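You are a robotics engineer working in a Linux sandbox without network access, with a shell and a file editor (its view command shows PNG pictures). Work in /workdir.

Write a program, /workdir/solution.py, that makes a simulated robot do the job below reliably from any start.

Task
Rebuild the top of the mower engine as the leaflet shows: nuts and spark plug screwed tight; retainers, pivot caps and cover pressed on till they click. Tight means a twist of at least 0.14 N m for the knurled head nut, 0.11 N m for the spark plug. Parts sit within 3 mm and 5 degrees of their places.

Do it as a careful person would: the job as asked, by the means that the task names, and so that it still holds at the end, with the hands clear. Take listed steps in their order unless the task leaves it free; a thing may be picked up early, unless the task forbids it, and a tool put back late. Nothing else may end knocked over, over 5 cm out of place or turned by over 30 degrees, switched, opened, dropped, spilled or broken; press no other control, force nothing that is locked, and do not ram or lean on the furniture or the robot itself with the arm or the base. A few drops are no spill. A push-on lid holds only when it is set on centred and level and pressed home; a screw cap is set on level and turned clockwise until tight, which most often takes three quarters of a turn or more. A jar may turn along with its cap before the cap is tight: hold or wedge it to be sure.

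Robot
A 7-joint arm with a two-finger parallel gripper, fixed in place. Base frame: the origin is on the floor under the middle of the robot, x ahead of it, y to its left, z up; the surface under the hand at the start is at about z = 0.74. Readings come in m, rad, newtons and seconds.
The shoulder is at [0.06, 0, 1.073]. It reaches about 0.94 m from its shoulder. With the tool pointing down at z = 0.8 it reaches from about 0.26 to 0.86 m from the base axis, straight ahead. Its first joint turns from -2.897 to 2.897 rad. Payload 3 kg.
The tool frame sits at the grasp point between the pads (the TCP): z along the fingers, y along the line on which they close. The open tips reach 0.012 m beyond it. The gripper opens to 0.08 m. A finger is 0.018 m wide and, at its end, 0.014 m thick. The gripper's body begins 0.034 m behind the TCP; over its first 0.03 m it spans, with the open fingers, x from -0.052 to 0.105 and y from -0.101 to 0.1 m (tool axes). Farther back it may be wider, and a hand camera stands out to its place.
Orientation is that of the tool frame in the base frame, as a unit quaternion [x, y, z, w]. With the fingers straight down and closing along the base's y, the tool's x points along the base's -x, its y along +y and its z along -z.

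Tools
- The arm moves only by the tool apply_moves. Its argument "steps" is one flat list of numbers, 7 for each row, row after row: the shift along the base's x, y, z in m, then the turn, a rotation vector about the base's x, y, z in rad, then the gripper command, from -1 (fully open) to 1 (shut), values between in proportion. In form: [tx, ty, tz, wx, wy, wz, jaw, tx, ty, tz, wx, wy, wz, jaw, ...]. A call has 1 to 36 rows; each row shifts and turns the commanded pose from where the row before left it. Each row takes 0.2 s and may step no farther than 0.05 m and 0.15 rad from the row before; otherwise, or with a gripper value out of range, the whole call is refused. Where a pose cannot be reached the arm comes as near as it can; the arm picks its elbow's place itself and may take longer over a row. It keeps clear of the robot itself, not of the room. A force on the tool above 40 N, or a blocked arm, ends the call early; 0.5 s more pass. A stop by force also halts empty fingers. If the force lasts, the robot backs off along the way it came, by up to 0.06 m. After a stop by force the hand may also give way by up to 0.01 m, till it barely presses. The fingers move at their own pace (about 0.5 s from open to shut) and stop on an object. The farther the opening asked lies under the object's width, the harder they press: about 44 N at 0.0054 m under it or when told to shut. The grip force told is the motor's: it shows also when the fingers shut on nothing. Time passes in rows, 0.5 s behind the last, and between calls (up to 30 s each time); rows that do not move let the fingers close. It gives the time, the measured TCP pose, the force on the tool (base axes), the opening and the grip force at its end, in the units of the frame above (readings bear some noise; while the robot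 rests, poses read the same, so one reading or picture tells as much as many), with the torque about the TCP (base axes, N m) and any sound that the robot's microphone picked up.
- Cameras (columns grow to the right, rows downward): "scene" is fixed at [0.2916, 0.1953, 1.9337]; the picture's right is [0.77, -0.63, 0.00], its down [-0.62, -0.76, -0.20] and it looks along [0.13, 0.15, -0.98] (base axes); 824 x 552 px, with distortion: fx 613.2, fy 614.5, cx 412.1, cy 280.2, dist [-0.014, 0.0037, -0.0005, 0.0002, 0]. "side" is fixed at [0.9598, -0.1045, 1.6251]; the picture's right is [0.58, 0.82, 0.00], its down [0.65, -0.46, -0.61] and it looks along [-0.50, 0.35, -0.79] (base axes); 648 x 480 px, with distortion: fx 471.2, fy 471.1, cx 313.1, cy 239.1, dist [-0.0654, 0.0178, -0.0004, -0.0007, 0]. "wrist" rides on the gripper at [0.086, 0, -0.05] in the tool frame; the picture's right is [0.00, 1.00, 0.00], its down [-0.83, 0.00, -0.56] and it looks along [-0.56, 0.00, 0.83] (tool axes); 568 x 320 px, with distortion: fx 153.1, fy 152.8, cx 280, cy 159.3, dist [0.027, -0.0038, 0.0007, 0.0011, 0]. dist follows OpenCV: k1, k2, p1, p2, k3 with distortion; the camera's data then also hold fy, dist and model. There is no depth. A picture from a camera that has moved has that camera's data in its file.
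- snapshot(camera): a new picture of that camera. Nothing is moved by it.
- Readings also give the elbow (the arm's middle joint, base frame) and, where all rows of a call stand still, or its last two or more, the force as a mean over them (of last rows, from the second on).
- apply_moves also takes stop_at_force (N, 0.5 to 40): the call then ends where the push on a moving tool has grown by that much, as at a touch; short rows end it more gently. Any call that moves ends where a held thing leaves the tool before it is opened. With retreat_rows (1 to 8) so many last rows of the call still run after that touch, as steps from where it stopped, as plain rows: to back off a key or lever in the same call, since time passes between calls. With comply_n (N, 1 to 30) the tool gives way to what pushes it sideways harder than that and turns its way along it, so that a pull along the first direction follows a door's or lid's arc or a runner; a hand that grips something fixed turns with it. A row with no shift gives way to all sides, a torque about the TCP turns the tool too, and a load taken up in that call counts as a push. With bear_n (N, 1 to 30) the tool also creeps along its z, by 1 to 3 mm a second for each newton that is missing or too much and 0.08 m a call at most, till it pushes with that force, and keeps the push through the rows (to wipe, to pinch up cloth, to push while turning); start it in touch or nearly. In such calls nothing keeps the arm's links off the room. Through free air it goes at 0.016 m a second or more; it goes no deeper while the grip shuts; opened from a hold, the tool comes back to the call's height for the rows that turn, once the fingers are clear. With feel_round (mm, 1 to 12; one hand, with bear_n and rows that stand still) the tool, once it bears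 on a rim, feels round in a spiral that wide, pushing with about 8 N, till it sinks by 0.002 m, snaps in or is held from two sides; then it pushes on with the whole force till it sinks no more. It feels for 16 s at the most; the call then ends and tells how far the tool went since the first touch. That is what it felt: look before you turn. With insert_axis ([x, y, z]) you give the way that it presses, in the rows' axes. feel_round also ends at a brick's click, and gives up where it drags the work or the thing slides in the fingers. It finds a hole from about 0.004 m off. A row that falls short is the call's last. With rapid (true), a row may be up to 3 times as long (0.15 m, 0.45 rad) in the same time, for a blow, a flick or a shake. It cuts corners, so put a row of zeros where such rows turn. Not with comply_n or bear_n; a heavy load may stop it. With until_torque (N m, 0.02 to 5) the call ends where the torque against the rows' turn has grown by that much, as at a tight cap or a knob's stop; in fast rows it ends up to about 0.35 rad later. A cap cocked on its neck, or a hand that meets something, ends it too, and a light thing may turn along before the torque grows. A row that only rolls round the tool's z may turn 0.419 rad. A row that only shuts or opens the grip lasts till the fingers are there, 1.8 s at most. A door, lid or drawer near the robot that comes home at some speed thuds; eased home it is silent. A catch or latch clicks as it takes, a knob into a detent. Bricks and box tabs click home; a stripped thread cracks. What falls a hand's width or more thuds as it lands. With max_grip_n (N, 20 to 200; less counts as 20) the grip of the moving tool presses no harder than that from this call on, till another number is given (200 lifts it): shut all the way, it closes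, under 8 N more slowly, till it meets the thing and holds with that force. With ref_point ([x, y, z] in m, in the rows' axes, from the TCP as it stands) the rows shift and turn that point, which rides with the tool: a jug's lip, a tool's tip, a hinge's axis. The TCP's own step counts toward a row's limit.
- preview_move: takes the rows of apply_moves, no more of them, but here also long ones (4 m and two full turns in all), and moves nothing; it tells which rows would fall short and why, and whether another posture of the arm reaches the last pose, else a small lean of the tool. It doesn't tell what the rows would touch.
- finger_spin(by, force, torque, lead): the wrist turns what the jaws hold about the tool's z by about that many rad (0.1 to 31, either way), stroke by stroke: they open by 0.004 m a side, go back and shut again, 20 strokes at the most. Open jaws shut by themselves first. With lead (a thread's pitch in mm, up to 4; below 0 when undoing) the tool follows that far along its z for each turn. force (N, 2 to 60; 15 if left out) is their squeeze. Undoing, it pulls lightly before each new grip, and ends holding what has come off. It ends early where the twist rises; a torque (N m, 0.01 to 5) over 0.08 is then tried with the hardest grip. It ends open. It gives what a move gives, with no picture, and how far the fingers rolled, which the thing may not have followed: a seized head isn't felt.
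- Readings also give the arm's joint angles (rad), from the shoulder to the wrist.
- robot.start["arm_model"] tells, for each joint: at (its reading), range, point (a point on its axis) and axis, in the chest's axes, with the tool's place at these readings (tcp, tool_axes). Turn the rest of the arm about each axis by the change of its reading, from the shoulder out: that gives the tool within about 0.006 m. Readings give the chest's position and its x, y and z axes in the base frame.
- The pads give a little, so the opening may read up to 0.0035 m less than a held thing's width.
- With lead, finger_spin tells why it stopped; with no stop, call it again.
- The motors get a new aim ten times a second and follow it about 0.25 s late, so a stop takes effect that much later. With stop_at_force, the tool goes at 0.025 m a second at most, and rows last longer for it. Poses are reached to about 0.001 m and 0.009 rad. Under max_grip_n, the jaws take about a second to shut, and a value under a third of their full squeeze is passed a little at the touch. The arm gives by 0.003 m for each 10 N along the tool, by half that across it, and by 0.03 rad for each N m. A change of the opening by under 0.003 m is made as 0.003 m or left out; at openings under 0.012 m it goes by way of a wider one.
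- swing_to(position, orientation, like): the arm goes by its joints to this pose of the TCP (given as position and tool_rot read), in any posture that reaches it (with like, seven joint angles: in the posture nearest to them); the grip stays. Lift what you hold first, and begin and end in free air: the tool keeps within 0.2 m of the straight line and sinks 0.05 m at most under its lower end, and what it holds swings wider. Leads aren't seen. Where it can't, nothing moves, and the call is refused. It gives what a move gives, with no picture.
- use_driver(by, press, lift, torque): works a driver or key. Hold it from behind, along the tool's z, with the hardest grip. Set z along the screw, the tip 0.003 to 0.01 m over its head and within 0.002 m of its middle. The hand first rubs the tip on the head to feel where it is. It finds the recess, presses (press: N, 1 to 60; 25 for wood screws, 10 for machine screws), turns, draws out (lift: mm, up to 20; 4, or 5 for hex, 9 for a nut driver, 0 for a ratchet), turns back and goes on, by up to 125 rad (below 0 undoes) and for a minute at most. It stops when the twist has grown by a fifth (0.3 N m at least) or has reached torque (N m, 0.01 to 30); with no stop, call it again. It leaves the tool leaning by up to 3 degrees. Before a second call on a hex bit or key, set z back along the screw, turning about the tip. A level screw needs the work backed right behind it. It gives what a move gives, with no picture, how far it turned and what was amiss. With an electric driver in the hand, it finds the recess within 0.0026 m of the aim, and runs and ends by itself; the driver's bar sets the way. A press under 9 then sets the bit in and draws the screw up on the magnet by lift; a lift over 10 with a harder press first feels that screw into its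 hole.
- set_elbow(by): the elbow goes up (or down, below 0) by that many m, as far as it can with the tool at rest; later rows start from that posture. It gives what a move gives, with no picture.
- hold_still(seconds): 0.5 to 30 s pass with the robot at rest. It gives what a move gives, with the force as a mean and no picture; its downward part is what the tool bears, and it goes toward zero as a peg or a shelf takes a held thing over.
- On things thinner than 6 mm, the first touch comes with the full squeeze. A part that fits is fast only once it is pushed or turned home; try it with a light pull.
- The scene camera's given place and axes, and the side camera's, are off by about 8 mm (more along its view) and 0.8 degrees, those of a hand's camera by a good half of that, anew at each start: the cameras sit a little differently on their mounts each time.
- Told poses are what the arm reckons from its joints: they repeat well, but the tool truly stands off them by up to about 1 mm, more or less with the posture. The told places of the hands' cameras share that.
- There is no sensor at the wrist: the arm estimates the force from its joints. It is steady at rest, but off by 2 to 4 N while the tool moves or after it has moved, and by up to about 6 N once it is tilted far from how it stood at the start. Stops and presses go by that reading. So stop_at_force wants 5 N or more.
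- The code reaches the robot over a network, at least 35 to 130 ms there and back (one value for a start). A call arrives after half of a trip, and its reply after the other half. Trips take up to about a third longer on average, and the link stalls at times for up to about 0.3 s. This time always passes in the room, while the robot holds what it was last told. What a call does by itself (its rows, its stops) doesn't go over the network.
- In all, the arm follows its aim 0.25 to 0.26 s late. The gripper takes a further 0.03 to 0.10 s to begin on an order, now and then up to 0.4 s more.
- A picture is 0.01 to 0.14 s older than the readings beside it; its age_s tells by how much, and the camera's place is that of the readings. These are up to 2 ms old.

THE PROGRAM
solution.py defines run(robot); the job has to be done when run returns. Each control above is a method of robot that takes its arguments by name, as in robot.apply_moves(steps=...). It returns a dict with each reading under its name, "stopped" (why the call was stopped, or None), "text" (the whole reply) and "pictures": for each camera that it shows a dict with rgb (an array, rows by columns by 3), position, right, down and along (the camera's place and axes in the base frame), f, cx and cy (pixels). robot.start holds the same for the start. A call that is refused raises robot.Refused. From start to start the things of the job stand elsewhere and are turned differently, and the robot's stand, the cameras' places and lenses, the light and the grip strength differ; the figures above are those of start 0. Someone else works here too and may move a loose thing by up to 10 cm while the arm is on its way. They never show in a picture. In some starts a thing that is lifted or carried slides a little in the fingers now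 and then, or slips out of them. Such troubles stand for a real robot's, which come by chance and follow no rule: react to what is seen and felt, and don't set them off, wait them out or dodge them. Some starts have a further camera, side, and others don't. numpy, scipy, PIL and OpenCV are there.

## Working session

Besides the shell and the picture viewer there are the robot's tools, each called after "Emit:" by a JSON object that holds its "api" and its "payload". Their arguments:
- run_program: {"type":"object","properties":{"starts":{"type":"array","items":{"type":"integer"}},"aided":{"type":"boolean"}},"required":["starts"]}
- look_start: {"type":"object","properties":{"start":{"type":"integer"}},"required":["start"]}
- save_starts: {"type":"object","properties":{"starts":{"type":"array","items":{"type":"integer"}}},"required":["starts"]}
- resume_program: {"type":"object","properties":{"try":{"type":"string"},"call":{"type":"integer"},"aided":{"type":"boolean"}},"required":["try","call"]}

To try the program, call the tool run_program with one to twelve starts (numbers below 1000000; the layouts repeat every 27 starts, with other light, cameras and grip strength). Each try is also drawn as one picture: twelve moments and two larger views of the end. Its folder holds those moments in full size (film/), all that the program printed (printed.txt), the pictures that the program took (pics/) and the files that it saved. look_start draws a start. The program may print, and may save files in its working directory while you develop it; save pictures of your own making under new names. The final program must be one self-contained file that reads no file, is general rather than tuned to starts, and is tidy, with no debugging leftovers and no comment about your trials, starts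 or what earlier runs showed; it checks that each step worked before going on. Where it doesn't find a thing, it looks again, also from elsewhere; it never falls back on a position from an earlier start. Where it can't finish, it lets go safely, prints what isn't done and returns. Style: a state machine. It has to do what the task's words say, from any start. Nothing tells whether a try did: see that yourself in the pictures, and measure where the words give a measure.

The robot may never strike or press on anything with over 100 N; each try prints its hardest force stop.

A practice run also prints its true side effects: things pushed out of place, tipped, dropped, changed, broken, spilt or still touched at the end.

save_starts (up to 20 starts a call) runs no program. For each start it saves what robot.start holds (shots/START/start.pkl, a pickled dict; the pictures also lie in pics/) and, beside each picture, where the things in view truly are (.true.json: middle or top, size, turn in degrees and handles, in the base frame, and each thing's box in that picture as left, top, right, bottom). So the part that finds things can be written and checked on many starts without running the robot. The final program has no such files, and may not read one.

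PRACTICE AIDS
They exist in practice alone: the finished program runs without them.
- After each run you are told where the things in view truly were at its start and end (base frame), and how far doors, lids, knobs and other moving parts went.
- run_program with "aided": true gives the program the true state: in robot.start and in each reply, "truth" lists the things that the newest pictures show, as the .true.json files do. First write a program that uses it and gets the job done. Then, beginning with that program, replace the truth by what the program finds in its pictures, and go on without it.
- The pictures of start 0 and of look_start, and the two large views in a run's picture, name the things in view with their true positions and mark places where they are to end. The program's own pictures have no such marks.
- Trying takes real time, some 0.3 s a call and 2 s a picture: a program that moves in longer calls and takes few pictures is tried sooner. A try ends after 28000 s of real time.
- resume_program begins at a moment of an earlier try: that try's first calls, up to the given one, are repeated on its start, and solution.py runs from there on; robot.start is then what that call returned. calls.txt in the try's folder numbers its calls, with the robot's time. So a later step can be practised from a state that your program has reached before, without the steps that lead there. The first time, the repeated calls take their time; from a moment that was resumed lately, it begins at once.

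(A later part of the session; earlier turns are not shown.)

```bash
cd /workdir; cat src/jr_rods.py; cat tmp/hook.py
```

```text
# ------------------------------------------------------------------------------------------------
# Push rods away from the engine: back into their holder, and as a rake
# ------------------------------------------------------------------------------------------------

STROKE = 20.0       # how far a part is pushed before it is looked at again


def cheapest_ways(toll, cell):
    """For each cell of a grid, the least sum of tolls on a way between it and the given one."""
    sums = np.full(toll.shape, 1e6)
    sums[cell] = 0
    for _ in range(2 * len(toll)):
        straight = ndimage.minimum_filter(sums, footprint=ndimage.generate_binary_structure(2, 1))
        sums = np.minimum(sums, np.minimum(straight + toll, ndimage.minimum_filter(sums, 3) + 1.41 * toll))
    return sums


def pushes(thing):
    """Yields (point on its outline, way, pose afterwards) for pushes that do not glance off a thing."""
    patch, kind = thing.patch, thing.kind
    for out in ring(0, 0, 0, 1, 24 if kind.round else 4):
        along = np.cross(UP, out)
        deep, wide = (kind.half[0], 0) if kind.round else abs(np.array([out, along])[:, :2]) @ kind.half
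        for offset, slew in itertools.product((0, -0.7, 0.7) if wide > 20 else (0,), (0, -20, 20) if wide else (0,)):
            lever, way = patch.R @ (deep * out + offset * wide * along), turn(UP, slew * DEG) @ patch.R @ -out
            spin = STROKE * np.cross(lever, way)[2] / (lever @ lever + 20 ** 2)
            point = patch.p + lever * MM
            yield point, way, thing.pose.spun(spin, point).shifted(STROKE * MM * way)


class Raker(Fitter):
    """Stands rods in their holder, and uses one to push parts out from where no hand gets in."""

    HOVER = 32.0        # of the rod's tip between the strokes

    def stowing_step(self, load):
        """A step that stands the held rod in a free slot of the holder, or None."""
        steps = [Step(ROD, (0, 0, 0), tuple(range(0, 360, 20)), 34, 16, frame=slot) for slot in self.free_slots()]
        return next((step for step in steps if self.plan_mount(step, load, 6)), None)

    def tip_up(self, thing, usable=None):
        if thing.kind is not LYING_ROD:
            return super().tip_up(thing, usable)
        return super().tip_up(thing, lambda grasp: self.stowing_step(Thing(ROD, grasp.held.inverse())))

    def put_down(self, handy):
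        if self.load.kind is not ROD:
            return super().put_down(handy)
        self.view_holder()
        step = self.stowing_step(self.load)
        if step is None:
            raise Trouble("the push rod cannot be brought to its holder")
        self.peck(self.line_up(step), 18, 4, 2.5)
        self.leave(step)
        self.loose.append(self.mounted.pop())
        return self.loose[-1]

    def open_bench(self):
        """A planner that knows the rods in their holder, but none of the things that can be moved."""
        rods = [thing for thing in self.loose if thing.kind is ROD] + [Thing(ROD, slot) for slot in self.free_slots()]
        return Planner(self.chain, self.level, self.fixed + self.mounted + rods)

    def course(self, thing):
        """A function that tells how hard it is to get from points to a place where the thing can be taken."""
        sheet, kind, planner = Sheet([], thing.patch.p, 360, 6.0), thing.kind, self.open_bench()
        points, others = sheet.points, solids_of(other for other in self.things if other is not thing)
        free = room(others, points.reshape(-1, 1, 3) + 5 * MM * UP, np.zeros(1)).reshape(points.shape[:2])
        toll = (np.interp(np.minimum(free, self.table.margin(points) - 15), [4, 12, 30], [60, 4, 1])
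                + np.interp(self.chain.radius(points), [0.84, 0.92], [0, 4]))
        grasps = plain_grasps(kind, pitches=(0, -20, 18, -40))

        def handy(point):
            poses = [Pose.flat(*point, thing.patch.yaw + yaw) @ kind.rest for yaw in (0, np.pi / 2)[:len(kind.half)]]
            return all(planner.rate([pose @ grasp.tool for grasp in grasps], [grasp.opening for grasp in grasps],
                                    swivel=0.0)[0].max() > 2 for pose in poses)

        efforts = cheapest_ways(toll, (sheet.size // 2,) * 2)
        cells = [cell for cell in itertools.product(range(2, sheet.size, 5), repeat=2) if toll[cell] < 2]
        goal = next((cell for cell in sorted(cells, key=efforts.item)[:160] if handy(points[cell])), None)
        if goal is None:
            return None
        note("course", goal=self.deck.local(points[goal]), effort=efforts[goal])
        efforts = cheapest_ways(toll, goal)
        return lambda places: sheet.read(efforts, places, efforts.max())

    def plan_stroke(self, thing, point, way, load):
        """(spot above it, the rod's tip at the start and at the end) for a push at a point, or None."""
        planner, held, outward = self.planner, load.pose.inverse(), heading(self.chain.azimuth(point))
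        others = solids_of(other for other in self.things if other is not thing)
        track = np.r_[point[:2], self.level + 4.5 * MM] + np.arange(-45, 10)[:, None] * MM * way
        yaws = bearing(self.arm.pose.R) - bearing(held.R) + np.array(sorted(range(-160, 181, 20), key=abs)) * DEG
        strokes = {}
        for lean, aside in sorted(itertools.product(range(-15, 41, 5), (0, -14, 14)), key=np.linalg.norm):
            slant = turn(np.cross(outward, UP) * lean + outward * aside, DEG)
            shaft = np.outer(np.arange(0, ROD_LENGTH, 3), slant[:, 2]) * MM
            free = room(thing.solids, track[:, None] + shaft, np.array([3.0]))
            start, end = track[np.argmax(free < 5)], track[np.argmax(free <= max(free.min(), 0))] + STROKE * MM * way
            if free[0] > 5 and room(others, np.linspace(start, end, 8)[:, None] + shaft, np.array([3.0])).min() > 2:
                strokes |= {Pose(start, slant @ turn(UP, yaw)) @ at(z=-3) @ held: (start, end) for yaw in yaws}
        if not strokes:
            return None
        spare = np.minimum(*(planner.rate([tool.shifted(share * (end - start)) for tool, (start, end) in strokes.items()],
                                          6, swivel=0.0)[0] for share in (0, 1)))
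        tops = {tool.raised(self.HOVER): ends for (tool, ends), free in zip(strokes.items(), spare) if free > 2}

        def suits(top, joints):
            down, shift = top.raised(-self.HOVER), np.subtract(*tops[top][::-1])
            return planner.passes(top, joints, [down, down.shifted(shift), top.shifted(shift)], 6) is not None

        spot = tops and planner.first(list(tops), 6, load, suits)
        return (spot, *tops[spot.pose]) if spot else None

    def best_stroke(self, thing, course, load):
        """(plan, pose of the thing afterwards) for the push that takes its front end farthest, or None."""
        kind, others = thing.kind, solids_of(other for other in self.things if other is not thing)
        ends = np.outer([1, -1], np.eye(3)[np.argmax(kind.half)]) * 0.85 * max(kind.half) * (not kind.round)

        def effort(push):
            there = Thing(kind, push[2])
            free = room(others, load_balls(there)[None, :, :3] * MM, np.zeros(1), 4.0)[0]
            return course(there.patch.points(ends)).min() - free / 2

        for point, way, after in sorted(pushes(thing), key=effort)[:8]:
            plan = self.plan_stroke(thing, point, way, load)
            if plan:
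                return plan, after
        return None

    def push(self, thing, plan, after):
        """Gives the thing one stroke with the held rod, and finds it again."""
        arm, (spot, start, end) = self.arm, plan
        self.travel(spot)
        self.measure_rod(arm.look())
        tool = arm.aim.shifted(start - (arm.aim @ self.load.pose)(z=3))
        arm.settle(tool.raised(self.HOVER))
        if arm.touch(tool, 5, 10):
            note("rake touch", above=self.above(tool))
            if self.above(tool) > 6:
                raise Trouble(f"the push rod met something beside the {thing.kind.name}")
            tool = tool.raised(self.above(tool) + 1)
        arm.settle(tool)
        stopped = arm.touch(tool.shifted(end - start), 7)
        clear = arm.aim.shifted(4 * MM * unit(start - end))
        arm.glide(clear, clear.raised(self.HOVER), step=12)
        was = thing.patch  # DEVONLY
        thing.pose = after
        found = pinpoint([self.view_near(thing)], thing, 14, 1 if thing.kind.round else 12)
        note("pushed", stopped=stopped, lean=(arm.pose @ self.load.pose).tilt / DEG, way=unit(end - start) @ self.deck.R, match=found.match, seen=found.seen, at=self.deck.local(Thing(thing.kind, found.pose).patch.p)[:2], moved=(Thing(thing.kind, found.pose).patch.p - was.p) @ self.deck.R / MM, turned=wrap(Thing(thing.kind, found.pose).patch.yaw - was.yaw, np.pi) / DEG, want=wrap(thing.patch.yaw - was.yaw) / DEG)
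        if found.match > 0.55:
            thing.pose = found.pose
        else:
            self.search(thing)

    def rake(self, thing):
        """Pushes a small thing out of its corner with one of the rods; False if that cannot be done."""
        rods = [rod for rod in self.loose if rod.kind is ROD]
        course = rods and thing.kind not in (HEAD, COVER, ROD) and self.course(thing)
        choices = (plain_grasps(ROD, pitches=(pitch,)) for pitch in (-10, -20, -30, 0) if course)
        if not any(self.pick(rod, grasps) for grasps in choices
                   if self.best_stroke(thing, course, Thing(ROD, grasps[0].held.inverse())) for rod in rods):
            return False
        for _ in range(30):
            stroke = self.best_stroke(thing, course, self.load)
            if stroke is None:
                break
            self.push(thing, *stroke)
            if self.plan_pick(thing, plain_grasps(thing.kind), planner=self.open_bench()):
                break
        self.put_down(None)
        return True


job.on_locate(); job.on_survey()
checkpoint(job)
dice=np.random.default_rng(int(abs(job.deck.p[0])*1e5))
def TRUTH(name):
    for x in job.arm.robot.r.snapshot(camera='scene').get('truth') or []:
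        if x['name']==name: note('TRUTH',name,job.deck.local(np.array(x['centre'])).round())
hard=[t for t in job.loose if t.kind in (ROCKER,PLUG) and apart(t.patch.p,job.deck(*((-22,149) if t.kind is ROCKER else (307,165))))<25]
try:
  for t in hard: job.relocate(t)
except Trouble as e:
  note('TROUBLE',e); job.get_clear()
for k,rod in enumerate([] if hard else job.all_of(ROD)):
  try:
    checkpoint(job)
    if not job.pick(rod,plain_grasps(ROD)): note('NOPICK'); continue
    if k==0: job.arm.glide(job.arm.aim.raised(-dice.choice([15,0])))
    else: job.rise()
    lost=job.let_go(16)
    job.arm.robot.hold_still(seconds=2.0)
    job.get_clear(); TRUTH('push rod')
    lost.pose = Pose.flat(*lost.patch.p[:2], job.level, lost.patch.yaw) @ lost.kind.rest
    job.loose.append(lost); checkpoint(job)
    job.search(lost); note('FOUND',lost.kind is LYING_ROD)
    if lost.kind is LYING_ROD:
        checkpoint(job); note('TIPUP',job.tip_up(lost))
  except Trouble as e:
    note('TROUBLE',e); job.get_clear()
    if job.load: break
checkpoint(job)
job.rise()
job.state=State.DONE
```

```bash
cd /workdir; cat src/e_parts.py
```

```text
# ------------------------------------------------------------------------------------------------
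# The engine and its parts. Round parts have their origin at the foot of their axis; the block,
# the gasket and the head have it on their top face.
# ------------------------------------------------------------------------------------------------

TABLE_GUESS = 0.74
DECK = 160.0        # the block's top face over the table
STUDS = [(-48, 33), (48, 33), (48, -33), (-48, -33)]
SIDES = (16, -16)   # x of the two valves, rocker posts and push rods
POST_Y, ROD_Y, PLUG_Y = 27, 54, -34
ROD_LENGTH = 126
ROD_SLOTS = (0, 55)     # x of the holder's two holes for the rods
ROD_END = ((3, ROD_LENGTH - 3), (2.1, ROD_LENGTH - 0.9), (0.8, ROD_LENGTH))


def deck_drawing(eye):
    return np.vstack([frame(-60, 60, -49, 69, 0, 12, 10), circle(0, 0, 0, 18.5, 20, 1)]
                     + [circle(x, ROD_Y, 0, 3.5, 8, 1) for x in SIDES]
                     + [flanks(x, y, 3.7, 8, 40, eye, 4) for x, y in STUDS])


def gasket_drawing(eye):
    holes = np.vstack([circle(0, 0, 0, 33, 24, 0)] + [circle(x, y, 0, 4.4, 8, 0) for x, y in STUDS]
                      + [circle(x, ROD_Y, 0, 4.2, 6, 0) for x in SIDES])
    holes[:, 3:6] *= -1
    rows = np.vstack([rounded(-60, 60, -49, 69, 0, 12, 10), holes])
    rows[np.sum(rows[:, 3:6] * (eye - rows[:, :3]), 1) > 0, 2] = -1.5
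    return rows


def stand_drawing(eye):
    return np.vstack([frame(30, 40, -40, 60, -1.5, 2, 12, -1), frame(-40, -30, -40, 60, -1.5, 2, 12, -1),
                      line((-28, 2, -8.5), (28, 2, -8.5), (0, -1, 0), 8, -1),
                      line((-28, 18, -8.5), (28, 18, -8.5), (0, 1, 0), 8, -1)])


def head_drawing(eye):
    return np.vstack([frame(-60, 60, -49, 67, 0, 12, 8), circle(0, PLUG_Y, 0, 7.2, 14, 1),
                      frame(-29.5, 29.5, -13.5, 67.5, 10, 3, 6)]
                     + [circle(x, y, 0, 4.35, 8, 1) for x, y in STUDS])


def head_holes_drawing(eye):
    return np.vstack([circle(0, PLUG_Y, 0, 7.2, 20, 1)] + [circle(x, ROD_Y, 0, 3.7, 16, 1) for x in SIDES])


def silhouette(*bodies, spacing=3.0, marks=()):
    return lambda eye: np.vstack([outline(bodies, eye, spacing), *marks])


rod_top_drawing = silhouette(turned((3, ROD_LENGTH - 20), *ROD_END), spacing=2)


def rod_tip_drawing(eye):
    arc = np.linspace(0, 1.4, 5)
    rows = outline([turned((3, 70), *zip(3 * np.cos(arc), 3 - 3 * np.sin(arc)))], eye, 0.7)
    return rows[(rows[:, 2] < 3.5) | (rows[:, 2] < 40) & (np.arange(len(rows)) % 6 == 0)]


def whole_rod_drawing(eye):
    rows = outline([turned(*ROD_END, *[(radius, ROD_LENGTH - z) for radius, z in ROD_END])], eye, 0.7)
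    return rows[(abs(rows[:, 2] - ROD_LENGTH / 2) > ROD_LENGTH / 2 - 3) | (np.arange(len(rows)) % 6 == 0)]


def nut_drawing(eye):
    holes = [circle(0, 0, z, 4.2, 12, 1) for z, side in ((17.3, 1), (0.3, -1)) if side * unit(eye - z * UP)[2] > 0.2]
    return np.vstack([outline([turned((10, 0), (10, 2.6)), turned((8.8, 2.6), (8.8, 17))], eye, 3), *holes])


def holder_drawing(eye):
    return np.vstack([frame(-80, 80, -30, 30, 23, 2, 8), circle(-55, 0, 23, 7, 16, 1)])


def leaflet_drawing(eye):
    return np.vstack([line((-210, 0, 3), (210, 0, 3), (0, -1, 0), 30, 0)]
                     + [line((x, 10, 17), (x, 75, 130), (np.sign(x), 0, 0), 10, 0) for x in (-216, 216)])


def upright(radius, bottom, top, x=0, y=0):
    return (x, y, bottom), (x, y, top), radius


def box(x0, x1, y0, y1, z0, z1, corner=0):
    return (x0 + corner, y0 + corner, z0), (x1 - corner, y1 - corner, z1), corner


def at(x=0.0, y=0.0, z=0.0, R=np.eye(3)):
    return Pose(np.array([x, y, z]) * MM, R)


@dataclass(eq=False)
class Kind:
    name: str
    count: int
    drawing: object
    boxes: list             # (low corner, high corner, swelling) of the solids that cover it
    colour: str = ""        # its patch of colour as it lies on the table: half sizes and height
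    half: tuple = ()
    level: float = 8.0
    rest: Pose = field(default_factory=at)      # its frame in that of the patch, on the table
    ways: int = 1           # in how many ways round the patch can be read
    righted: "Kind" = None  # if it has fallen over: what it is once it is tipped up by a quarter turn

    @property
    def round(self):
        return len(self.half) == 1

    @property
    def proper(self):
        return self.righted.proper if self.righted else self

    @property
    def core(self):
        """Points round its largest solid, a little inside it."""
        low, high, radius = max(self.boxes, key=lambda b: np.prod(np.subtract(b[1], b[0]) + [2 * b[2], 2 * b[2], 0]))
        return np.vstack([ring(*corner, max(radius - 1.5, 0), 8) for corner in box_points(low, high)])


BLOCK = Kind("block", 1, deck_drawing,
             [box(-122, 122, -83.5, 107.5, -160, -142), box(-46, 41, -80, 104, -142, -137),
              box(-46, 41, -63, 87, -142, -105), box(-80, 87, -59, 83, -142, -58, 8),
              box(66, 76, -65, 89, -142, -55), box(-88, 94, -16, 40, -128, -72),
              box(-115, 130, -1, 25, -113, -87), box(-62, 62, -52, 72, -58, 0, 10)]
             + [upright(4, 0, 44, x, y) for x, y in STUDS])
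LEAFLET = Kind("leaflet", 1, leaflet_drawing,
               [box(-218, 218, 15.2 * k - 3, 190, 26.6 * k, 26.6 * k + 27) for k in range(10)])
HEAD = Kind("head", 1, head_drawing,
            [box(-60, 60, -49, 69, -34, 0, 10), box(-29.5, 29.5, -13.5, 67.5, 0, 10)]
            + [upright(r, z0, z1, x, y) for x in SIDES
               for y, r, z0, z1 in ((POST_Y, 6.4, 0, 30), (POST_Y, 3.75, 30, 46), (0, 4.5, 0, 29))],
            "grey", (60, 59), 34, at(0, -9, 34), 4)
GASKET = Kind("gasket", 1, gasket_drawing, [box(-60, 60, -49, 69, -1.5, 0, 10)],
              "copper", (60, 59), 15, at(0, -10, 15.3), 4)
STAND = Kind("gasket's stand", 1, stand_drawing, [box(-50, 60, -42, 62, -15.3, -1.5)])
COVER = Kind("cover", 1, silhouette(slab(-33.2, 33.2, -44.4, 44.4, 0, 55, 2), spacing=6),
             [box(-33.2, 33.2, -44.4, 44.4, 0, 55), upright(9, 55, 69)], "black", (33, 44), 45, ways=4)
HOLDER = Kind("rod holder", 1, holder_drawing, [box(-80, 80, -30, 30, 0, 23)],
              "pale", (80, 30), 23, ways=2)
ROD = Kind("push rod", 2, silhouette(turned((3, 25), *ROD_END), spacing=2), [upright(3, 0, ROD_LENGTH)])
ROCKER_BODY = np.vstack([box_points((-x, -y, 0), (x, y, z)) for x, y, z in (
    (8, 10, 9), (7.7, 20, 7), (7.4, 29.4, 4.2), (6.2, 32, 3.4), (3.6, 33, 3))])
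ROCKER = Kind("rocker", 2, silhouette(ROCKER_BODY, spacing=4),
              [box(-8, 8, -33, 33, 0, 10)], "black", (8, 33))
PLUG = Kind("spark plug", 1,
            silhouette(turned((6.5, 0), (6.5, 12)), turned((9, 12), (9, 17)), turned((10.8, 17), (10.8, 32)),
                       turned((6.7, 32), (5.7, 62)), turned((3, 62), (3, 70))),
            [upright(6.5, 0, 12), upright(11.5, 12, 32), upright(6.7, 32, 70)],
            "grey", (8, 33), 10, at(0, 35, 10, turn([1, 0, 0], 90 * DEG)), 2)
NUT = Kind("nut", 4, nut_drawing, [upright(10, 0, 18)], "brass", (9.5,))
SPRING = Kind("spring", 2, silhouette(turned((8.6, 0), (9.6, 1), (9.6, 19), (8.6, 20))),
              [upright(10, 0, 20)], "blue", (10,))
RETAINER = Kind("retainer", 2, silhouette(turned((9.8, 0), (10.1, 8)), marks=[circle(0, 0, 8, 3, 10, 1)]),
                [upright(10, 0, 8)], "grey", (10.5,))
CAP = Kind("pivot cap", 2, silhouette(turned((5.8, 0), (5.8, 6.2)),
                                      turned((7.2, 6.2), (7.2, 14), (6.5, 14.8)), spacing=2.5),
           [upright(7.3, 0, 15.5)], "red", (7.3,))
LOOSE = (HEAD, GASKET, COVER, ROCKER, PLUG, NUT, SPRING, CAP, RETAINER)


def lying(kind, half, height, middle, tilt=90, yaw=0):
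    """The kind on its side, with its top toward the patch's -y."""
    R = turn([1, 0, 0], tilt * DEG) @ turn(UP, yaw * DEG)
    return replace(kind, half=half, rest=at(z=height, R=R) @ at(z=-middle), righted=kind)


def upside_down(kind, height):
    """The lying kind, tipped over once more."""
    R = turn([1, 0, 0], 180 * DEG) @ turn(UP, 90 * DEG * (not kind.proper.round))
    return replace(kind, half=kind.proper.half[::-1], rest=at(z=height, R=R), righted=kind)


LYING_NUT = lying(NUT, (9, 9), 9.4, 9, 94)
LYING_CAP = lying(CAP, (7, 7.5), 7.2, 8.5)
LYING_ROCKER = lying(ROCKER, (33, 5), 8, 5, yaw=90)
FALLEN = (LYING_NUT, LYING_CAP, LYING_ROCKER, lying(SPRING, (9.6, 10), 9.6, 10),
          upside_down(LYING_NUT, 17.3), upside_down(LYING_CAP, 14.8), upside_down(LYING_ROCKER, 9))
LYING_ROD = replace(lying(ROD, (3, 63), 3, 63), drawing=whole_rod_drawing, colour="black")


@dataclass(eq=False)
class Thing:
    kind: Kind
    pose: Pose

    @property
    def solids(self):
        return [Solid(self.pose, *shape) for shape in self.kind.boxes]

    @property
    def patch(self):
        return self.pose @ self.kind.rest.inverse()


def solids_of(things):
    return [solid for thing in things for solid in thing.solids]
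```

```bash
cd /workdir; cat src/f_find.py
```

```text
# ------------------------------------------------------------------------------------------------
# Finding things
# ------------------------------------------------------------------------------------------------

def find_deck(view, table):
    """The pose of the block's top face, known by the dark disc of its piston, or None."""
    sheet = Sheet([view], np.r_[view.camera.p[:2], table + DECK * MM], 460, 2.0)
    light = sheet.blend(lambda v: v.tint[..., 2])
    radius = np.linalg.norm(sheet.offsets(45), axis=-1)
    disc = radius < 46
    pattern = np.interp(radius, [17, 20, 31, 35], [-1.0, -0.55, -0.55, 0.0])
    pattern = np.float32((pattern - pattern[disc].mean()) * disc)
    mean, seen = sheet.mean(light, disc)
    spread = np.maximum(sheet.mean(light ** 2, disc)[0] - mean ** 2, 0) + 1e-3
    score = cv2.filter2D(light, -1, pattern) / np.sqrt(spread * np.sum(pattern ** 2) * disc.sum())
    score *= (seen > 0.99) & (sheet.mean(sheet.share("grey", "black"), disc)[0] > 0.8)
    if score.max() < 0.6:
        return None
    middle = sheet.point(*np.unravel_index(score.argmax(), score.shape))
    poses = [Pose.flat(*middle, yaw * DEG) for yaw in range(0, 360, 3)]
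    rows = np.vstack([frame(-60, 60, -49, 69, 0, 12, 10)] + [circle(x, ROD_Y, 0, 3.5, 8, 1) for x in SIDES])
    found = fit([view], deck_drawing, poses[np.argmax(contrast(view, poses, rows))], FLAT_ANY_HEIGHT)
    return found.pose if found.match > 0.5 else None


def aim_at_deck(view, deck):
    """The Fit whose mount makes the room's camera see the deck where it is known to be."""
    view.mount = np.zeros(6)
    poses = [deck.shifted(shift * MM) for shift in lattice(*[np.arange(-45, 46, 1.5)] * 2, (0,), 0)[:, :3]]
    seen = poses[np.argmax(contrast(view, poses, deck_drawing(deck.local(view.camera.p))))]
    view.mount[3:] = np.cross(*unit(view.told.local([seen.p, deck.p])))
    return fit([view], deck_drawing, deck, np.zeros(6), (2, 1.5, 1.5), calibrate=True)


class Table:
    """The table's top within reach: all but stretches without wood that are wider than any part."""

    def __init__(self, views, deck, shoulder):
        self.top = deck(z=-DECK)[2]
        self.sheet = Sheet(views, deck(z=-DECK), 800, 4.0, Thing(BLOCK, deck).solids)
        bare = self.sheet.share("wood", "shade", "pale") < 0.5
        wide = ndimage.distance_transform_edt(bare, self.sheet.step) > 75
        self.inland = np.minimum(ndimage.distance_transform_edt(~wide, self.sheet.step) - 75,
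                                 980 - np.linalg.norm((self.sheet.points - shoulder)[..., :2], axis=-1) / MM)

    def margin(self, points):
        """How far (mm) the points lie inside the table's top."""
        return self.sheet.read(self.inland, points, -1)


def find_leaflet(table, deck):
    """The leaflet on its stand, known by the long edge between its paper and the table, or None."""
    sheet = table.sheet
    allowed = np.all(abs(deck.local(sheet.points) - [0, 175, -DECK]) < [550, 275, 1], -1)
    paper, wood = sheet.share("grey", "black"), sheet.share("wood", "shade", "pale")
    offsets, found = sheet.offsets(250), []
    for yaw in deck.yaw + np.arange(-45, 46, 2) * DEG:
        x, y, _ = np.moveaxis(offsets @ turn(UP, yaw), -1, 0)
        score = (allowed * sheet.mean(paper, (abs(x) < 212) & (abs(y - 16) < 12))[0]
                 * sheet.mean(wood, (abs(x) < 216) & (abs(y + 12) < 8))[0]
                 * (1 + sheet.mean(wood, (abs(abs(x) - 232) < 10) & (abs(y - 6) < 10))[0]) / 2)
        found.append((score.max(), Pose(sheet.point(*np.unravel_index(score.argmax(), score.shape)),
                                        turn(UP, yaw))))
    score, pose = max(found, key=lambda pair: pair[0])
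    return Thing(LEAFLET, fit(sheet.views, leaflet_drawing, pose, FLAT).pose) if score > 0.55 else None


def patches(sheet, kind, table):
    """(score, pose on the table) where a patch of the kind's colour and shape stands out."""
    own, wood = sheet.share(kind.colour), sheet.share("wood", "shade", "pale")
    allowed = table.margin(sheet.points) > 8
    margin = 2 + 0.1 * min(kind.half)
    offsets = sheet.offsets(np.linalg.norm(kind.half) + 3 * margin + 6)
    best, best_yaw = np.zeros_like(own), np.zeros_like(own)
    for yaw in [0] if kind.round else np.arange(0, np.pi, min(12 * DEG, 8 / max(kind.half))):
        local = abs(offsets @ turn(UP, yaw))[..., :2]
        out = np.linalg.norm(local, axis=-1) - kind.half if kind.round else (local - kind.half).max(-1)
        inner, outer = (out < -margin / 2) & (out > -22), (out > margin) & (out < 2 * margin + 4)
        inside, seen = sheet.mean(own, inner)
        score = ((inside - sheet.mean(own, outer)[0]) * (seen > 0.5) * allowed
                 * np.interp(sheet.mean(wood, outer)[0], [0.4, 0.72], [0, 1]))
        best_yaw[score > best] = yaw
        best = np.maximum(best, score)
    for _ in range(kind.count + 2):
        cell = np.unravel_index(best.argmax(), best.shape)
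        if best[cell] > 0.35:
            yield best[cell], Pose.flat(*sheet.point(*cell)[:2], table.top, best_yaw[cell])
        cv2.circle(best, (int(cell[1]), int(cell[0])), int(max(*kind.half, 16) / sheet.step), 0, -1)


def nearest_views(views, point, hiding, count):
    """The closest few views that have the point in sight."""
    clear = [view for view in views
             if view.sample(view.clear_of(hiding), view.pixels(point[None]))[0] > 0.99]
    return sorted(clear, key=lambda view: np.linalg.norm(view.camera.p - point))[:count]


def find_things(views, wanted, known, table, middle, half):
    """Things lying on the table round middle, beside the known ones; wanted has counts by kind."""
    found = []
    for kind, count in wanted.items():
        hiding = solids_of(known + found)
        sheet = Sheet(views, np.r_[middle[:2], table.top + kind.level * MM], half,
                      2.5 if min(kind.half) < 12 else 5.0, hiding)
        rated = []
        for score, patch in patches(sheet, kind, table):
            pose = patch @ kind.rest
            near = nearest_views(views, patch(z=kind.level), hiding, 3)
            if near and not kind.round:
                best = pinpoint(near, Thing(kind, pose), 16 if kind is PLUG else 6)
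                score, pose = score * min(best.match / 0.7, 1), best.pose
            rated.append((score, Thing(kind, pose)))
        rated.sort(key=lambda pair: -pair[0])
        found += [thing for score, thing in rated[:count] if score > 0.4]
    return found


def colour_share(view, thing):
    """How much of what shows inside the thing's outline has the thing's colour."""
    mask = np.zeros_like(view.open)
    view.paint(mask, thing.pose.points(thing.kind.core), 1.0)
    mask *= view.open
    colours = ("grey", "black") if thing.kind is PLUG else (thing.kind.colour,)
    return np.sum(mask * view.coloured(*colours)) / (mask.sum() + 1)


def pinpoint(views, thing, reach=8, ways=None):
    """The best fit of the thing's drawing within reach (mm) of where it is thought to be."""
    kind, ways, fits = thing.kind, ways or thing.kind.ways, []
    small = min(kind.half) < 12
    shifts = lattice(*[np.arange(-reach, reach + 1, 1.0 if kind.round else 2.0)] * 2, (0,), 0)[:, :3]
    slews = np.arange(-reach - 4, reach + 5, 4) * DEG if small and not kind.round else [0]
    for way in range(ways):
        patch = thing.patch.moved(yaw=2 * np.pi * way / ways)
        slewed = [patch.moved(yaw=slew) @ kind.rest for slew in slews]
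        poses = [pose.shifted(shift * MM) for pose in slewed for shift in shifts]
        score = sum(contrast(view, poses, kind.drawing((patch @ kind.rest).local(view.camera.p)), kind.colour)
                    for view in views)
        found = fit(views, kind.drawing, poses[np.argmax(score)], ROUND if kind.round else FLAT,
                    (3, 2, 1.5) if small else (6, 4, 3, 2, 1.5))
        fits.append((found.match + score.max() / len(views) + 0.04 * (way == 0), found))
    return max(fits, key=lambda pair: pair[0])[1]


def pinpoint_rod(view, pose):
    """The fit of a rod that leans in its holder; its pose is that of an upright rod with the same top."""
    across = unit(np.cross(view.camera.p - pose.p, UP))
    poses = [Pose(pose.p + foot * across * MM, turn(np.cross(UP, top - foot * across), 1 / ROD_LENGTH) @ pose.R)
             for foot in np.arange(-6, 7, 2) for top in lattice(*[np.arange(-12, 12.1, 1.5)] * 2, (0,), 0)[:, :3]]
    eye = pose.local(view.camera.p)
    score = (contrast(view, poses, ROD.drawing(eye)) + contrast(view, poses, rod_top_drawing(eye)) / 2
             - contrast(view, poses, flanks(0, 0, 3, ROD_LENGTH + 2, ROD_LENGTH + 10, eye, 4)) / 2)
    found = fit([view], ROD.drawing, poses[np.argmax(score)], (0.002, 0.002, 0, 0.03, 0.03, 0), (3, 2, 1.5))
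    return replace(found, pose=Pose(found.pose(z=ROD_LENGTH) - ROD_LENGTH * MM * UP, pose.R))


def streaks(views, known, table, middle, half):
    """Yields patches on the table round middle that look like a lying rod, the clearest first."""
    sheet = Sheet(views, np.r_[middle[:2], table.top + 3 * MM], half, 2.0, solids_of(known))
    steel = sheet.blend(lambda view: view.tint[..., 1] - view.tint[..., 2])
    allowed, offsets = table.margin(sheet.points) > 8, sheet.offsets(64)
    best, best_yaw = np.zeros_like(steel), np.zeros_like(steel)
    for yaw in np.arange(0, 180, 2.5) * DEG:
        x, y, _ = np.moveaxis(offsets @ turn(UP, yaw), -1, 0)
        (core, seen), (left, _), (right, _) = (sheet.mean(steel, (abs(y) < 62) & (abs(x - side) < 1.8))
                                               for side in (0, 7, -7))
        score = (core - np.maximum(left, right)) * np.sqrt(seen * (seen > 0.5)) * allowed
        best_yaw[score > best] = yaw
        best = np.maximum(best, score)
    for _ in range(4):
        cell = np.unravel_index(best.argmax(), best.shape)
        if best[cell] > 0.15:
            note("streak", score=best[cell])
            yield Pose.flat(*sheet.point(*cell)[:2], table.top, best_yaw[cell])
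        cv2.circle(best, (int(cell[1]), int(cell[0])), int(50 / sheet.step), 0, -1)


def pinpoint_lying_rod(views, patch):
    """The fit of a rod near a patch; it may lie flat, or with an end or all of it on something."""
    fits = []
    for low, high in [(0, 0), (23, 23)] + [ends for end in (14, 28, 42) for ends in ((0, end), (end, 0))]:
        slope = turn([1, 0, 0], np.arcsin((high - low) / ROD_LENGTH))
        slewed = [patch.moved(yaw=slew * DEG) @ at(z=(low + high) / 2, R=slope) @ LYING_ROD.rest
                  for slew in np.arange(-12, 12.1, 1.5)]
        pose = slewed[len(slewed) // 2]
        rows = [whole_rod_drawing(pose.local(view.camera.p)) for view in views]

        def best(poses):
            return poses[np.argmax(sum(contrast(view, poses, edges) for view, edges in zip(views, rows)))]

        pose = best([one.shifted(patch.R[:, 0] * x * MM) for one in slewed for x in np.arange(-24, 25, 1.5)])
        pose = best([pose.moved(z=z) for z in range(-40, 41)])
        fits.append(fit(views, whole_rod_drawing, pose, FREE if low + high else FLAT, (6, 4, 3, 2, 1.5)))
    note("lying rod", match=np.array([found.match for found in fits]))
    return max(fits, key=lambda found: found.match + 0.05 * (found is fits[0]))


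def recognise(views, thing):
    """(kind, pose) that tell whether the thing stands as it should, or how it has fallen."""
    proper, rated = thing.kind.proper, []
    for kind in [proper] + [kind for kind in FALLEN if kind.proper is proper]:
        found = pinpoint(views, Thing(kind, thing.patch @ kind.rest), 12, 1 if kind.round else 12)
        note("form", kind.name, tilt=kind.rest.tilt / DEG, match=found.match, seen=found.seen)
        rated.append((found.match + 0.06 * (kind is proper), kind, found.pose))
    return max(rated, key=lambda entry: entry[0])[1:]
```

```bash
cd /workdir; cat src/i_bench.py
```

```text
# ------------------------------------------------------------------------------------------------
# The bench: what stands where, and how the arm gets about, looks, picks up and puts down
# ------------------------------------------------------------------------------------------------

# Places on the table, in the engine's frame, from above which it is looked over.
SURVEYS = ([(0, 170), (190, 130), (380, 20), (220, -100), (-150, -120), (-380, 0), (-200, 110)],
           [(-110, 180), (110, 190), (320, 170), (450, -90), (160, 0), (30, -170), (-170, -10),
            (-330, -120), (-400, 140)])


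class Bench:
    way_back = (); scenes = ()  # DEVONLY
    def __init__(self, robot):
        self.arm = Arm(robot)
        self.chain = self.arm.chain
        self.level, self.deck, self.table = TABLE_GUESS, None, None
        self.fixed, self.loose, self.mounted = [], [], []
        self.kept_free = []             # (centres, radii) of balls within which nothing is put down
        self.load = self.grasp = None   # the thing in the hand, in the tool's frame, and its grasp
        self.care = 6.0
        self.way_back = []              # the poses through which the hand last came down

    @property
    def things(self):
        return self.fixed + self.loose + self.mounted

    @property
    def planner(self):
        return Planner(self.chain, self.level, self.things, self.care)

    @property
    def knows_all(self):
        return all(len(self.all_of(kind)) == kind.count for kind in (ROD, *LOOSE))

    def all_of(self, kind):
        return [thing for thing in self.things if thing.kind.proper is kind]

    def above(self, goal):
        """How far (mm) the tool is above a pose."""
        return (self.arm.pose.p[2] - goal.p[2]) / MM

    def sweep(self, path, gap):
        """(centres, radii) of balls that cover the hand and the arm along a path, and some more."""
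        balls = hand_balls(gap, 6)
        centres, radii = self.chain.arm_balls(self.chain.solve(path, 0.0)[0])
        return [(np.array([pose.points(balls[:, :3]) for pose in path]), balls[:, 3] + 4), (centres, radii + 14)]

    def in_the_way(self, solids):
        return any(room(solids, centres, radii).min() < 0 for centres, radii in self.kept_free)

    # Getting about

    def rise(self):
        """Goes up to where the arm can swing freely, if need be by feeling back the way it came."""
        arm = self.arm
        for pose in [arm.aim, *self.way_back]:
            if pose is not arm.aim and arm.touch(pose, 12, 0):
                break
            spot = self.planner.way_up(arm.pose, arm.joints, arm.gap, self.load)
            if spot:
                arm.glide(*spot.way)
            if spot or pose in self.way_back[-1:]:
                self.way_back = []
                return
        raise Trouble("there is no free way up")

    def swing(self, top, joints, splits=2):
        """Swings to a pose above everything; in stages if the robot finds no way at one go."""
        arm = self.arm
        if arm.swing(top, joints):
            return
        note("swing refused", a=arm.joints, b=joints)
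        if not splits:
            raise Trouble("the arm finds no way to swing")
        middle = (arm.joints + joints)[None] / 2
        p, R, _, _ = self.chain.forward(middle)
        height = max(p[0, 2], top.p[2], arm.pose.p[2]) + 40 * MM
        stage = Pose(np.r_[self.chain.shoulder[:2], height] + 0.6 * heading(self.chain.azimuth(p[0])),
                     pointing(bearing(R[0])))
        self.swing(stage, self.chain.solve([stage], 0.0)[0][0], splits - 1)
        self.swing(top, joints, splits - 1)

    def get_clear(self):
        """Backs the hand out after a trouble; returns the load, as last held, if that is lost."""
        arm, lost = self.arm, None
        if self.load and (arm.dropped or arm.gap < self.grasp.width / 3):
            lost = Thing(self.load.kind, arm.pose @ self.load.pose)
            self.load = self.grasp = None
        if not self.load and (arm.reply["grip_force"] > 3 or arm.opening < arm.gap - 2):
            arm.grip(arm.gap + 8)
        back = UP if self.load else -arm.pose.R[:, 2]
        arm.touch(arm.pose.shifted(45 * MM * back), 20, 0)
        return lost

    def travel(self, spot, opening=None):
        arm, way = self.arm, [spot.pose]
        opening = arm.opening if opening is None else opening
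        end = None
        if apart(arm.pose.p, spot.pose.p) < 150:
            end = self.planner.passes(arm.pose, arm.joints, way, max(arm.gap, opening), (), self.load, 10)
        if end is None or abs(end - spot.joints).max() > 0.25 or abs(end - arm.joints).max() > 1.0:
            self.rise()
            self.swing(spot.way[-1], spot.top_joints)
            way = spot.way[-2::-1] + way
        arm.opening, self.way_back = opening, [spot.pose, *spot.way]
        arm.glide(*way)
        note("drift", planned=spot.joints, got=arm.joints) if abs(arm.joints - spot.joints)[[0, 2]].max() > 0.2 else None

    def view_from(self, poses):
        """A picture from the first of the tool poses that can be reached, or None."""
        spot = self.planner.first(poses, self.arm.gap, self.load)
        if spot is None:
            return None
        self.travel(spot)
        return self.arm.look()

    def view_of(self, target, distance, pitch=-34, yaws=(0, 180)):
        """A picture of a point from above, or from nearer to the robot if that is out of reach."""
        azimuth = self.chain.azimuth(target)
        return self.view_from([self.arm.viewpoint(target - back * MM * heading(azimuth), azimuth + yaw * DEG,
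                                                  pitch * DEG, distance)
                               for back in range(0, 300, 30) for yaw in yaws])

    # Looking

    def locate_block(self):
        """Finds the block, and by its known shape how the camera sits on the hand."""
        arm, deck = self.arm, None
        ahead = self.chain.azimuth(arm.pose.p)
        for aside in (0, -50, 50, -100, 100):
            target = np.r_[self.chain.shoulder[:2], self.level] + 0.52 * heading(ahead + aside * DEG)
            view = self.view_of(target, 520, -30)
            deck = view and find_deck(view, self.level)
            if deck:
                break
        if not deck:
            raise Trouble("the engine block is not in sight")
        self.fixed = [Thing(BLOCK, deck)]
        azimuth = self.chain.azimuth(deck.p)
        views = [self.view_from([arm.viewpoint(deck(0, 10), azimuth + yaw * DEG, (pitch + more) * DEG, distance)
                                 for more in (0, 10, 20)])
                 for yaw, pitch, distance in ((0, -30, 230), (-90, 0, 190), (180, -10, 190), (90, 0, 190), (0, 0, 165))]
        views = [view for view in views if view]
        deck = max((fit(views, deck_drawing, deck.moved(yaw=yaw * DEG), FLAT_ANY_HEIGHT, WIDE_SEARCH, calibrate=True)
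                    for yaw in range(0, 360, 90)), key=lambda found: found.match).pose
        deck = self.calibrate(views, deck, FLAT_ANY_HEIGHT)
        tool = Pose(deck(0, 0, 12), pointing(deck.yaw + np.pi))
        spot = self.planner.first([tool.raised(40), tool.spun(np.pi).raised(40)], arm.SHUT)
        if spot is None:
            raise Trouble("the engine block is out of reach")
        self.travel(spot, arm.SHUT)
        arm.settle(spot.pose.raised(-33), 15)
        if not arm.touch(spot.pose.raised(-48), 5):
            raise Trouble("the fingers did not find the engine block")
        note("deck touch", above=self.above(tool), z=arm.pose.p[2] * 1e3 - 12)
        self.deck = self.calibrate(views, deck.raised(self.above(tool)), FLAT)
        self.level = self.deck(z=-DECK)[2]
        arm.glide(spot.pose)

    def calibrate(self, views, deck, freedom):
        """Fits the deck and the camera's offset on its mount to the views; returns the deck."""
        for reaches in [WIDE_SEARCH] * 3 + [(2, 1.5)]:
            found = fit(views, deck_drawing, deck, freedom, reaches, calibrate=True)
            deck = found.pose
            for view in views:
                view.mount = found.mount
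        note("calibrate", match=found.match, mount=found.mount * 1e3, z=deck.p[2] * 1e3)
        if len(views) < 3 or found.match < 0.73:
            raise Trouble("the engine block could not be measured")
        self.arm.mount, self.fixed = found.mount, [Thing(BLOCK, deck)]
        return deck

    def survey(self):
        """Finds all that is still to be mounted; looks from other places if something is missing."""
        wanted = {kind: kind.count - sum(thing.kind is kind for thing in self.mounted) for kind in LOOSE}
        wanted = {kind: count for kind, count in wanted.items() if count}
        views = []
        for places in SURVEYS:
            views += [self.view_of(self.deck(x, y, -DECK), 410) for x, y in places]
            views = [view for view in views if view]
            if not self.all_of(LEAFLET):
                self.table = Table(views, self.deck, self.chain.shoulder)
                self.fixed += filter(None, [find_leaflet(self.table, self.deck)])
            self.fixed = [thing for thing in self.fixed if thing.kind is not HOLDER]
            stands = self.all_of(STAND) if GASKET in wanted else []
            known = [thing for thing in self.fixed + self.mounted if thing not in stands]
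            found = find_things(views, {HOLDER: 1, **wanted}, known, self.table, self.deck.p, 720)
            self.fixed += [thing for thing in found if thing.kind is HOLDER]
            self.loose = [thing for thing in found if thing.kind is not HOLDER]
            if not self.all_of(STAND):
                self.fixed += [Thing(STAND, gasket.pose) for gasket in self.all_of(GASKET)]
            if self.all_of(HOLDER):
                missing = ROD.count - len(self.all_of(ROD))
                for rod in itertools.islice(self.find_rods(views, self.deck.p, 720), missing):
                    self.loose.append(rod)
            if self.all_of(LEAFLET) and self.knows_all:
                return

    def view_holder(self):
        """A picture of the rod holder, by which it is measured anew."""
        holder, = self.all_of(HOLDER)
        view = self.view_of(holder.pose(20, 0, 40), 280, -5, (0, 180, 60, -60))
        found = view and fit([view], holder_drawing, holder.pose, FLAT)
        note("holder", match=found.match, seen=found.seen, moved=holder.pose.local(found.pose.p)) if found else None
        if not found or found.match < 0.6:
            raise Trouble("the rod holder is not where it was")
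        holder.pose = found.pose
        return view

    def free_slots(self):
        """The poses in the holder in which no rod is known to stand."""
        slots = [holder.pose.moved(x, 0, 5) for holder in self.all_of(HOLDER) for x in ROD_SLOTS]
        return [slot for slot in slots
                if all(apart(slot.p, thing.pose.p) > 25 for thing in self.loose if thing.kind is ROD)]

    def find_rods(self, views, middle, half):
        """Yields the rods that are not known yet: first those in the holder, then those lying about."""
        view = self.view_holder()
        for slot in self.free_slots():
            found = pinpoint_rod(view, slot)
            note("slot", match=found.match, seen=found.seen, lean=slot.local(found.pose.p))
            if found.match > 0.6:
                yield Thing(ROD, found.pose)
        known = [thing for thing in self.things if thing.kind is not HOLDER]
        for patch in streaks(views, known, self.table, middle, half):
            across = (patch.yaw - self.chain.azimuth(patch.p)) / DEG
            near = [self.view_of(patch(z=10), 180, -10, across + side + np.array([0, 30, -30])) for side in (0, 180)]
            near = [one.without(solids_of(thing for thing in known if thing in self.loose)) for one in near if one]
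            found = near and pinpoint_lying_rod(near, patch)
            if found and found.match > 0.7:
                yield Thing(LYING_ROD, found.pose)

    def view_near(self, thing):
        """A picture from where the hand is, without the other things."""
        others = [other for other in self.loose if other is not thing and other.kind is not ROD]
        held = [Thing(self.load.kind, self.arm.pose @ self.load.pose)] if self.load else []
        return self.arm.look().without(solids_of(others + held))

    def sight(self, thing):
        """Measures a loose thing from where the hand is; False if it is not where it was."""
        view = self.view_near(thing)
        if thing.kind is ROD:
            found, share = pinpoint_rod(view, thing.pose), 1.0
        else:
            found = pinpoint([view], thing)
            share = colour_share(view, Thing(thing.kind, found.pose))
        note("sight", thing.kind.name, match=found.match, seen=found.seen, share=share, moved=apart(found.pose.p, thing.pose.p))
        topples = any(kind.proper is thing.kind.proper for kind in FALLEN)
        if found.match < (0.65 if share < 0.35 else 0.56 if topples else 0.45):
            return False
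        thing.pose = found.pose
        return True

    def search(self, thing):
        """Looks from higher up for a thing that has been moved, and from close by how it lies."""
        view, proper = self.view_of(thing.patch.p, 290), thing.kind.proper
        self.loose.remove(thing)
        known = [other for other in self.things if not (other.kind is STAND and proper is GASKET)]
        found = view and next(self.find_rods([view], thing.patch.p, 260) if proper is ROD else
                              iter(find_things([view], {proper: 1}, known, self.table, thing.patch.p, 220)), None)
        if not found:
            raise Trouble(f"the {proper.name} is not where it was")
        note("search", thing.kind.name, moved=apart(found.pose.p, thing.pose.p), at=self.deck.local(found.patch.p), tilt=found.patch.tilt / DEG)
        thing.kind, thing.pose = found.kind, found.pose
        self.loose.append(thing)
        if any(kind.proper is proper for kind in FALLEN):
            views = [self.view_of(thing.patch(z=8), 140 + 110 * bool(self.load), -5, yaws)
                     for yaws in ((0, 180, 30, -30, 150, -150), (90, -90, 60, -60, 120, -120))]
            others = solids_of(other for other in known if other in self.loose and other.kind is not ROD)
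            if any(views):
                thing.kind, thing.pose = recognise([one.without(others) for one in views if one], thing)

    # Picking up and putting down

    def plan_pick(self, thing, choice, usable=None, planner=None):
        """(grasp, spot above it) for the best of the grasps that can be made and used, or None."""
        planner = planner or self.planner
        for grasp, joints in planner.grasps(thing, choice):
            if usable is None or usable(grasp):
                spot = planner.approach(thing, grasp, joints, Thing(thing.kind, grasp.held.inverse()))
                if spot:
                    return grasp, spot
        return None

    def pick(self, thing, choice, usable=None):
        """Picks the thing up with one of the grasps; False if none of them can be made."""
        arm, kind, name = self.arm, thing.kind, thing.kind.name
        for _ in range(5):
            if thing.kind is not kind:
                raise Trouble(f"the {name} does not lie as it did")
            plan = self.plan_pick(thing, choice, usable)
            if plan is None:
                return False
            grasp, spot = plan
            planned = thing.pose @ grasp.tool
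            self.travel(spot, grasp.opening)
            if not self.sight(thing):
                self.search(thing)
                continue
            tool = thing.pose @ grasp.tool
            spare, _ = self.planner.rate([tool], grasp.opening, (thing,), seed=arm.joints)
            off = apart(tool.p, planned.p) + 35 * abs(wrap(bearing(tool.R) - bearing(planned.R)))
            if off < (8 if spare[0] > -1 else 1.5):
                break
        else:
            raise Trouble(f"the {name} keeps moving")
        back = spot.pose.p - planned.p
        arm.settle(tool.shifted(0.6 * back))
        tool, clearance = (tool.raised(-3), 0.3) if kind is LYING_ROD else (tool, 1)
        if arm.touch(tool, 8, 7) and (self.above(tool) < 4 or arm.touch(tool, 8, 7)):
            if self.above(thing.pose @ grasp.tool) > 3:
                raise Trouble(f"the fingers met something on their way to the {name}")
            tool = tool.raised(self.above(tool) + clearance)
        arm.settle(tool)
        miss = (thing.pose @ grasp.tool).local(arm.pose.p) * [1, 0, 1]
        arm.grip(arm.SHUT)
        note("grip", name, gap=arm.gap, force=arm.reply["grip_force"], miss=miss, cost=grasp.cost)
        if not -3.5 < arm.gap - grasp.width < 3:
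            raise Trouble(f"the fingers did not close on the {name} as they should")
        self.loose.remove(thing)
        self.hold(thing.kind, grasp, grasp.held.inverse().shifted(-miss * MM))
        arm.glide(tool.shifted(back), step=15)
        if thing.kind is ROD:
            arm.glide(arm.aim.raised(10))
        return True

    def tip_up(self, thing, usable=None):
        """Tips a fallen thing up by a quarter turn; False if it cannot be taken as it lies."""
        kind = thing.kind
        if not self.pick(thing, tipping_grasps(kind), usable):
            return False
        self.load.kind = kind.righted
        self.rise()
        thing = self.put_down(lambda there: True)
        self.search(thing)
        if thing.kind is kind:
            raise Trouble(f"the {kind.name} has fallen back")
        return True

    def hold(self, kind, grasp, pose):
        self.load, self.grasp = Thing(kind, pose), grasp

    def let_go(self, opening):
        """Opens the fingers; returns the thing that they held, as it now stands."""
        thing = Thing(self.load.kind, self.arm.pose @ self.load.pose)
        self.load = self.grasp = None
        self.arm.grip(opening)
        return thing

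    def free_places(self, kind):
        """Poses on the table with room all round for the kind, the best first."""
        points = self.table.sheet.points[::5, ::5].reshape(-1, 3)
        size, radius = max(kind.half), self.chain.radius(points)
        points = points[(self.table.margin(points) > 45 + size) & (radius > 0.36) & (radius < 0.76)]
        solids = solids_of(self.things)
        low, high = (room(solids, (points + height * MM * UP)[:, None], np.zeros(1), enough)
                     for height, enough in ((5, size + 55.0), (90, 130.0)))
        merit = (low + high / 2 - 200 * np.maximum(abs(self.chain.radius(points) - 0.56) - 0.1, 0)
                 - 10 * np.linalg.norm(points - self.arm.pose.p, axis=1))
        best = (points[k] for k in np.argsort(-merit) if low[k] > size + 20
                and not self.in_the_way([Solid(Pose(points[k]), *upright(1.5 * size + 10, 0, 2 * size + 15))]))
        for point in itertools.islice(best, 0, 60, 3):
            yield [Pose.flat(*point, self.chain.azimuth(point) + yaw * DEG) @ kind.rest for yaw in range(0, 360, 30)]

    def put_down(self, handy):
        """Sets the load down on the table at a place from which it is handy to take again."""
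        arm, kind, held = self.arm, self.load.kind, self.load.pose.inverse()
        grasp = replace(self.grasp, tool=held, held=held)
        for poses in self.free_places(kind):
            planner = self.planner
            spare, joints = planner.rate([pose.raised(4) @ held for pose in poses], grasp.opening, swivel=0.0)
            for k in np.argsort(abs(joints[:, 4:] - [0, 0.9, 0]) @ [1, 2, 0.5]):
                thing = Thing(kind, poses[k])
                spot = spare[k] >= 0 and handy(thing) and planner.approach(
                    Thing(kind, poses[k].raised(4)), grasp, joints[k], self.load)
                if spot:
                    self.travel(spot)
                    tool = thing.pose @ held
                    arm.settle(tool.raised(16))
                    arm.touch(tool.raised(-1), 5, 8)
                    self.let_go(grasp.opening)
                    self.loose.append(thing)
                    arm.glide(arm.aim.shifted(spot.pose.p - tool.p), step=15)
                    return thing
        raise Trouble(f"there is no room to put the {kind.name} down")
```

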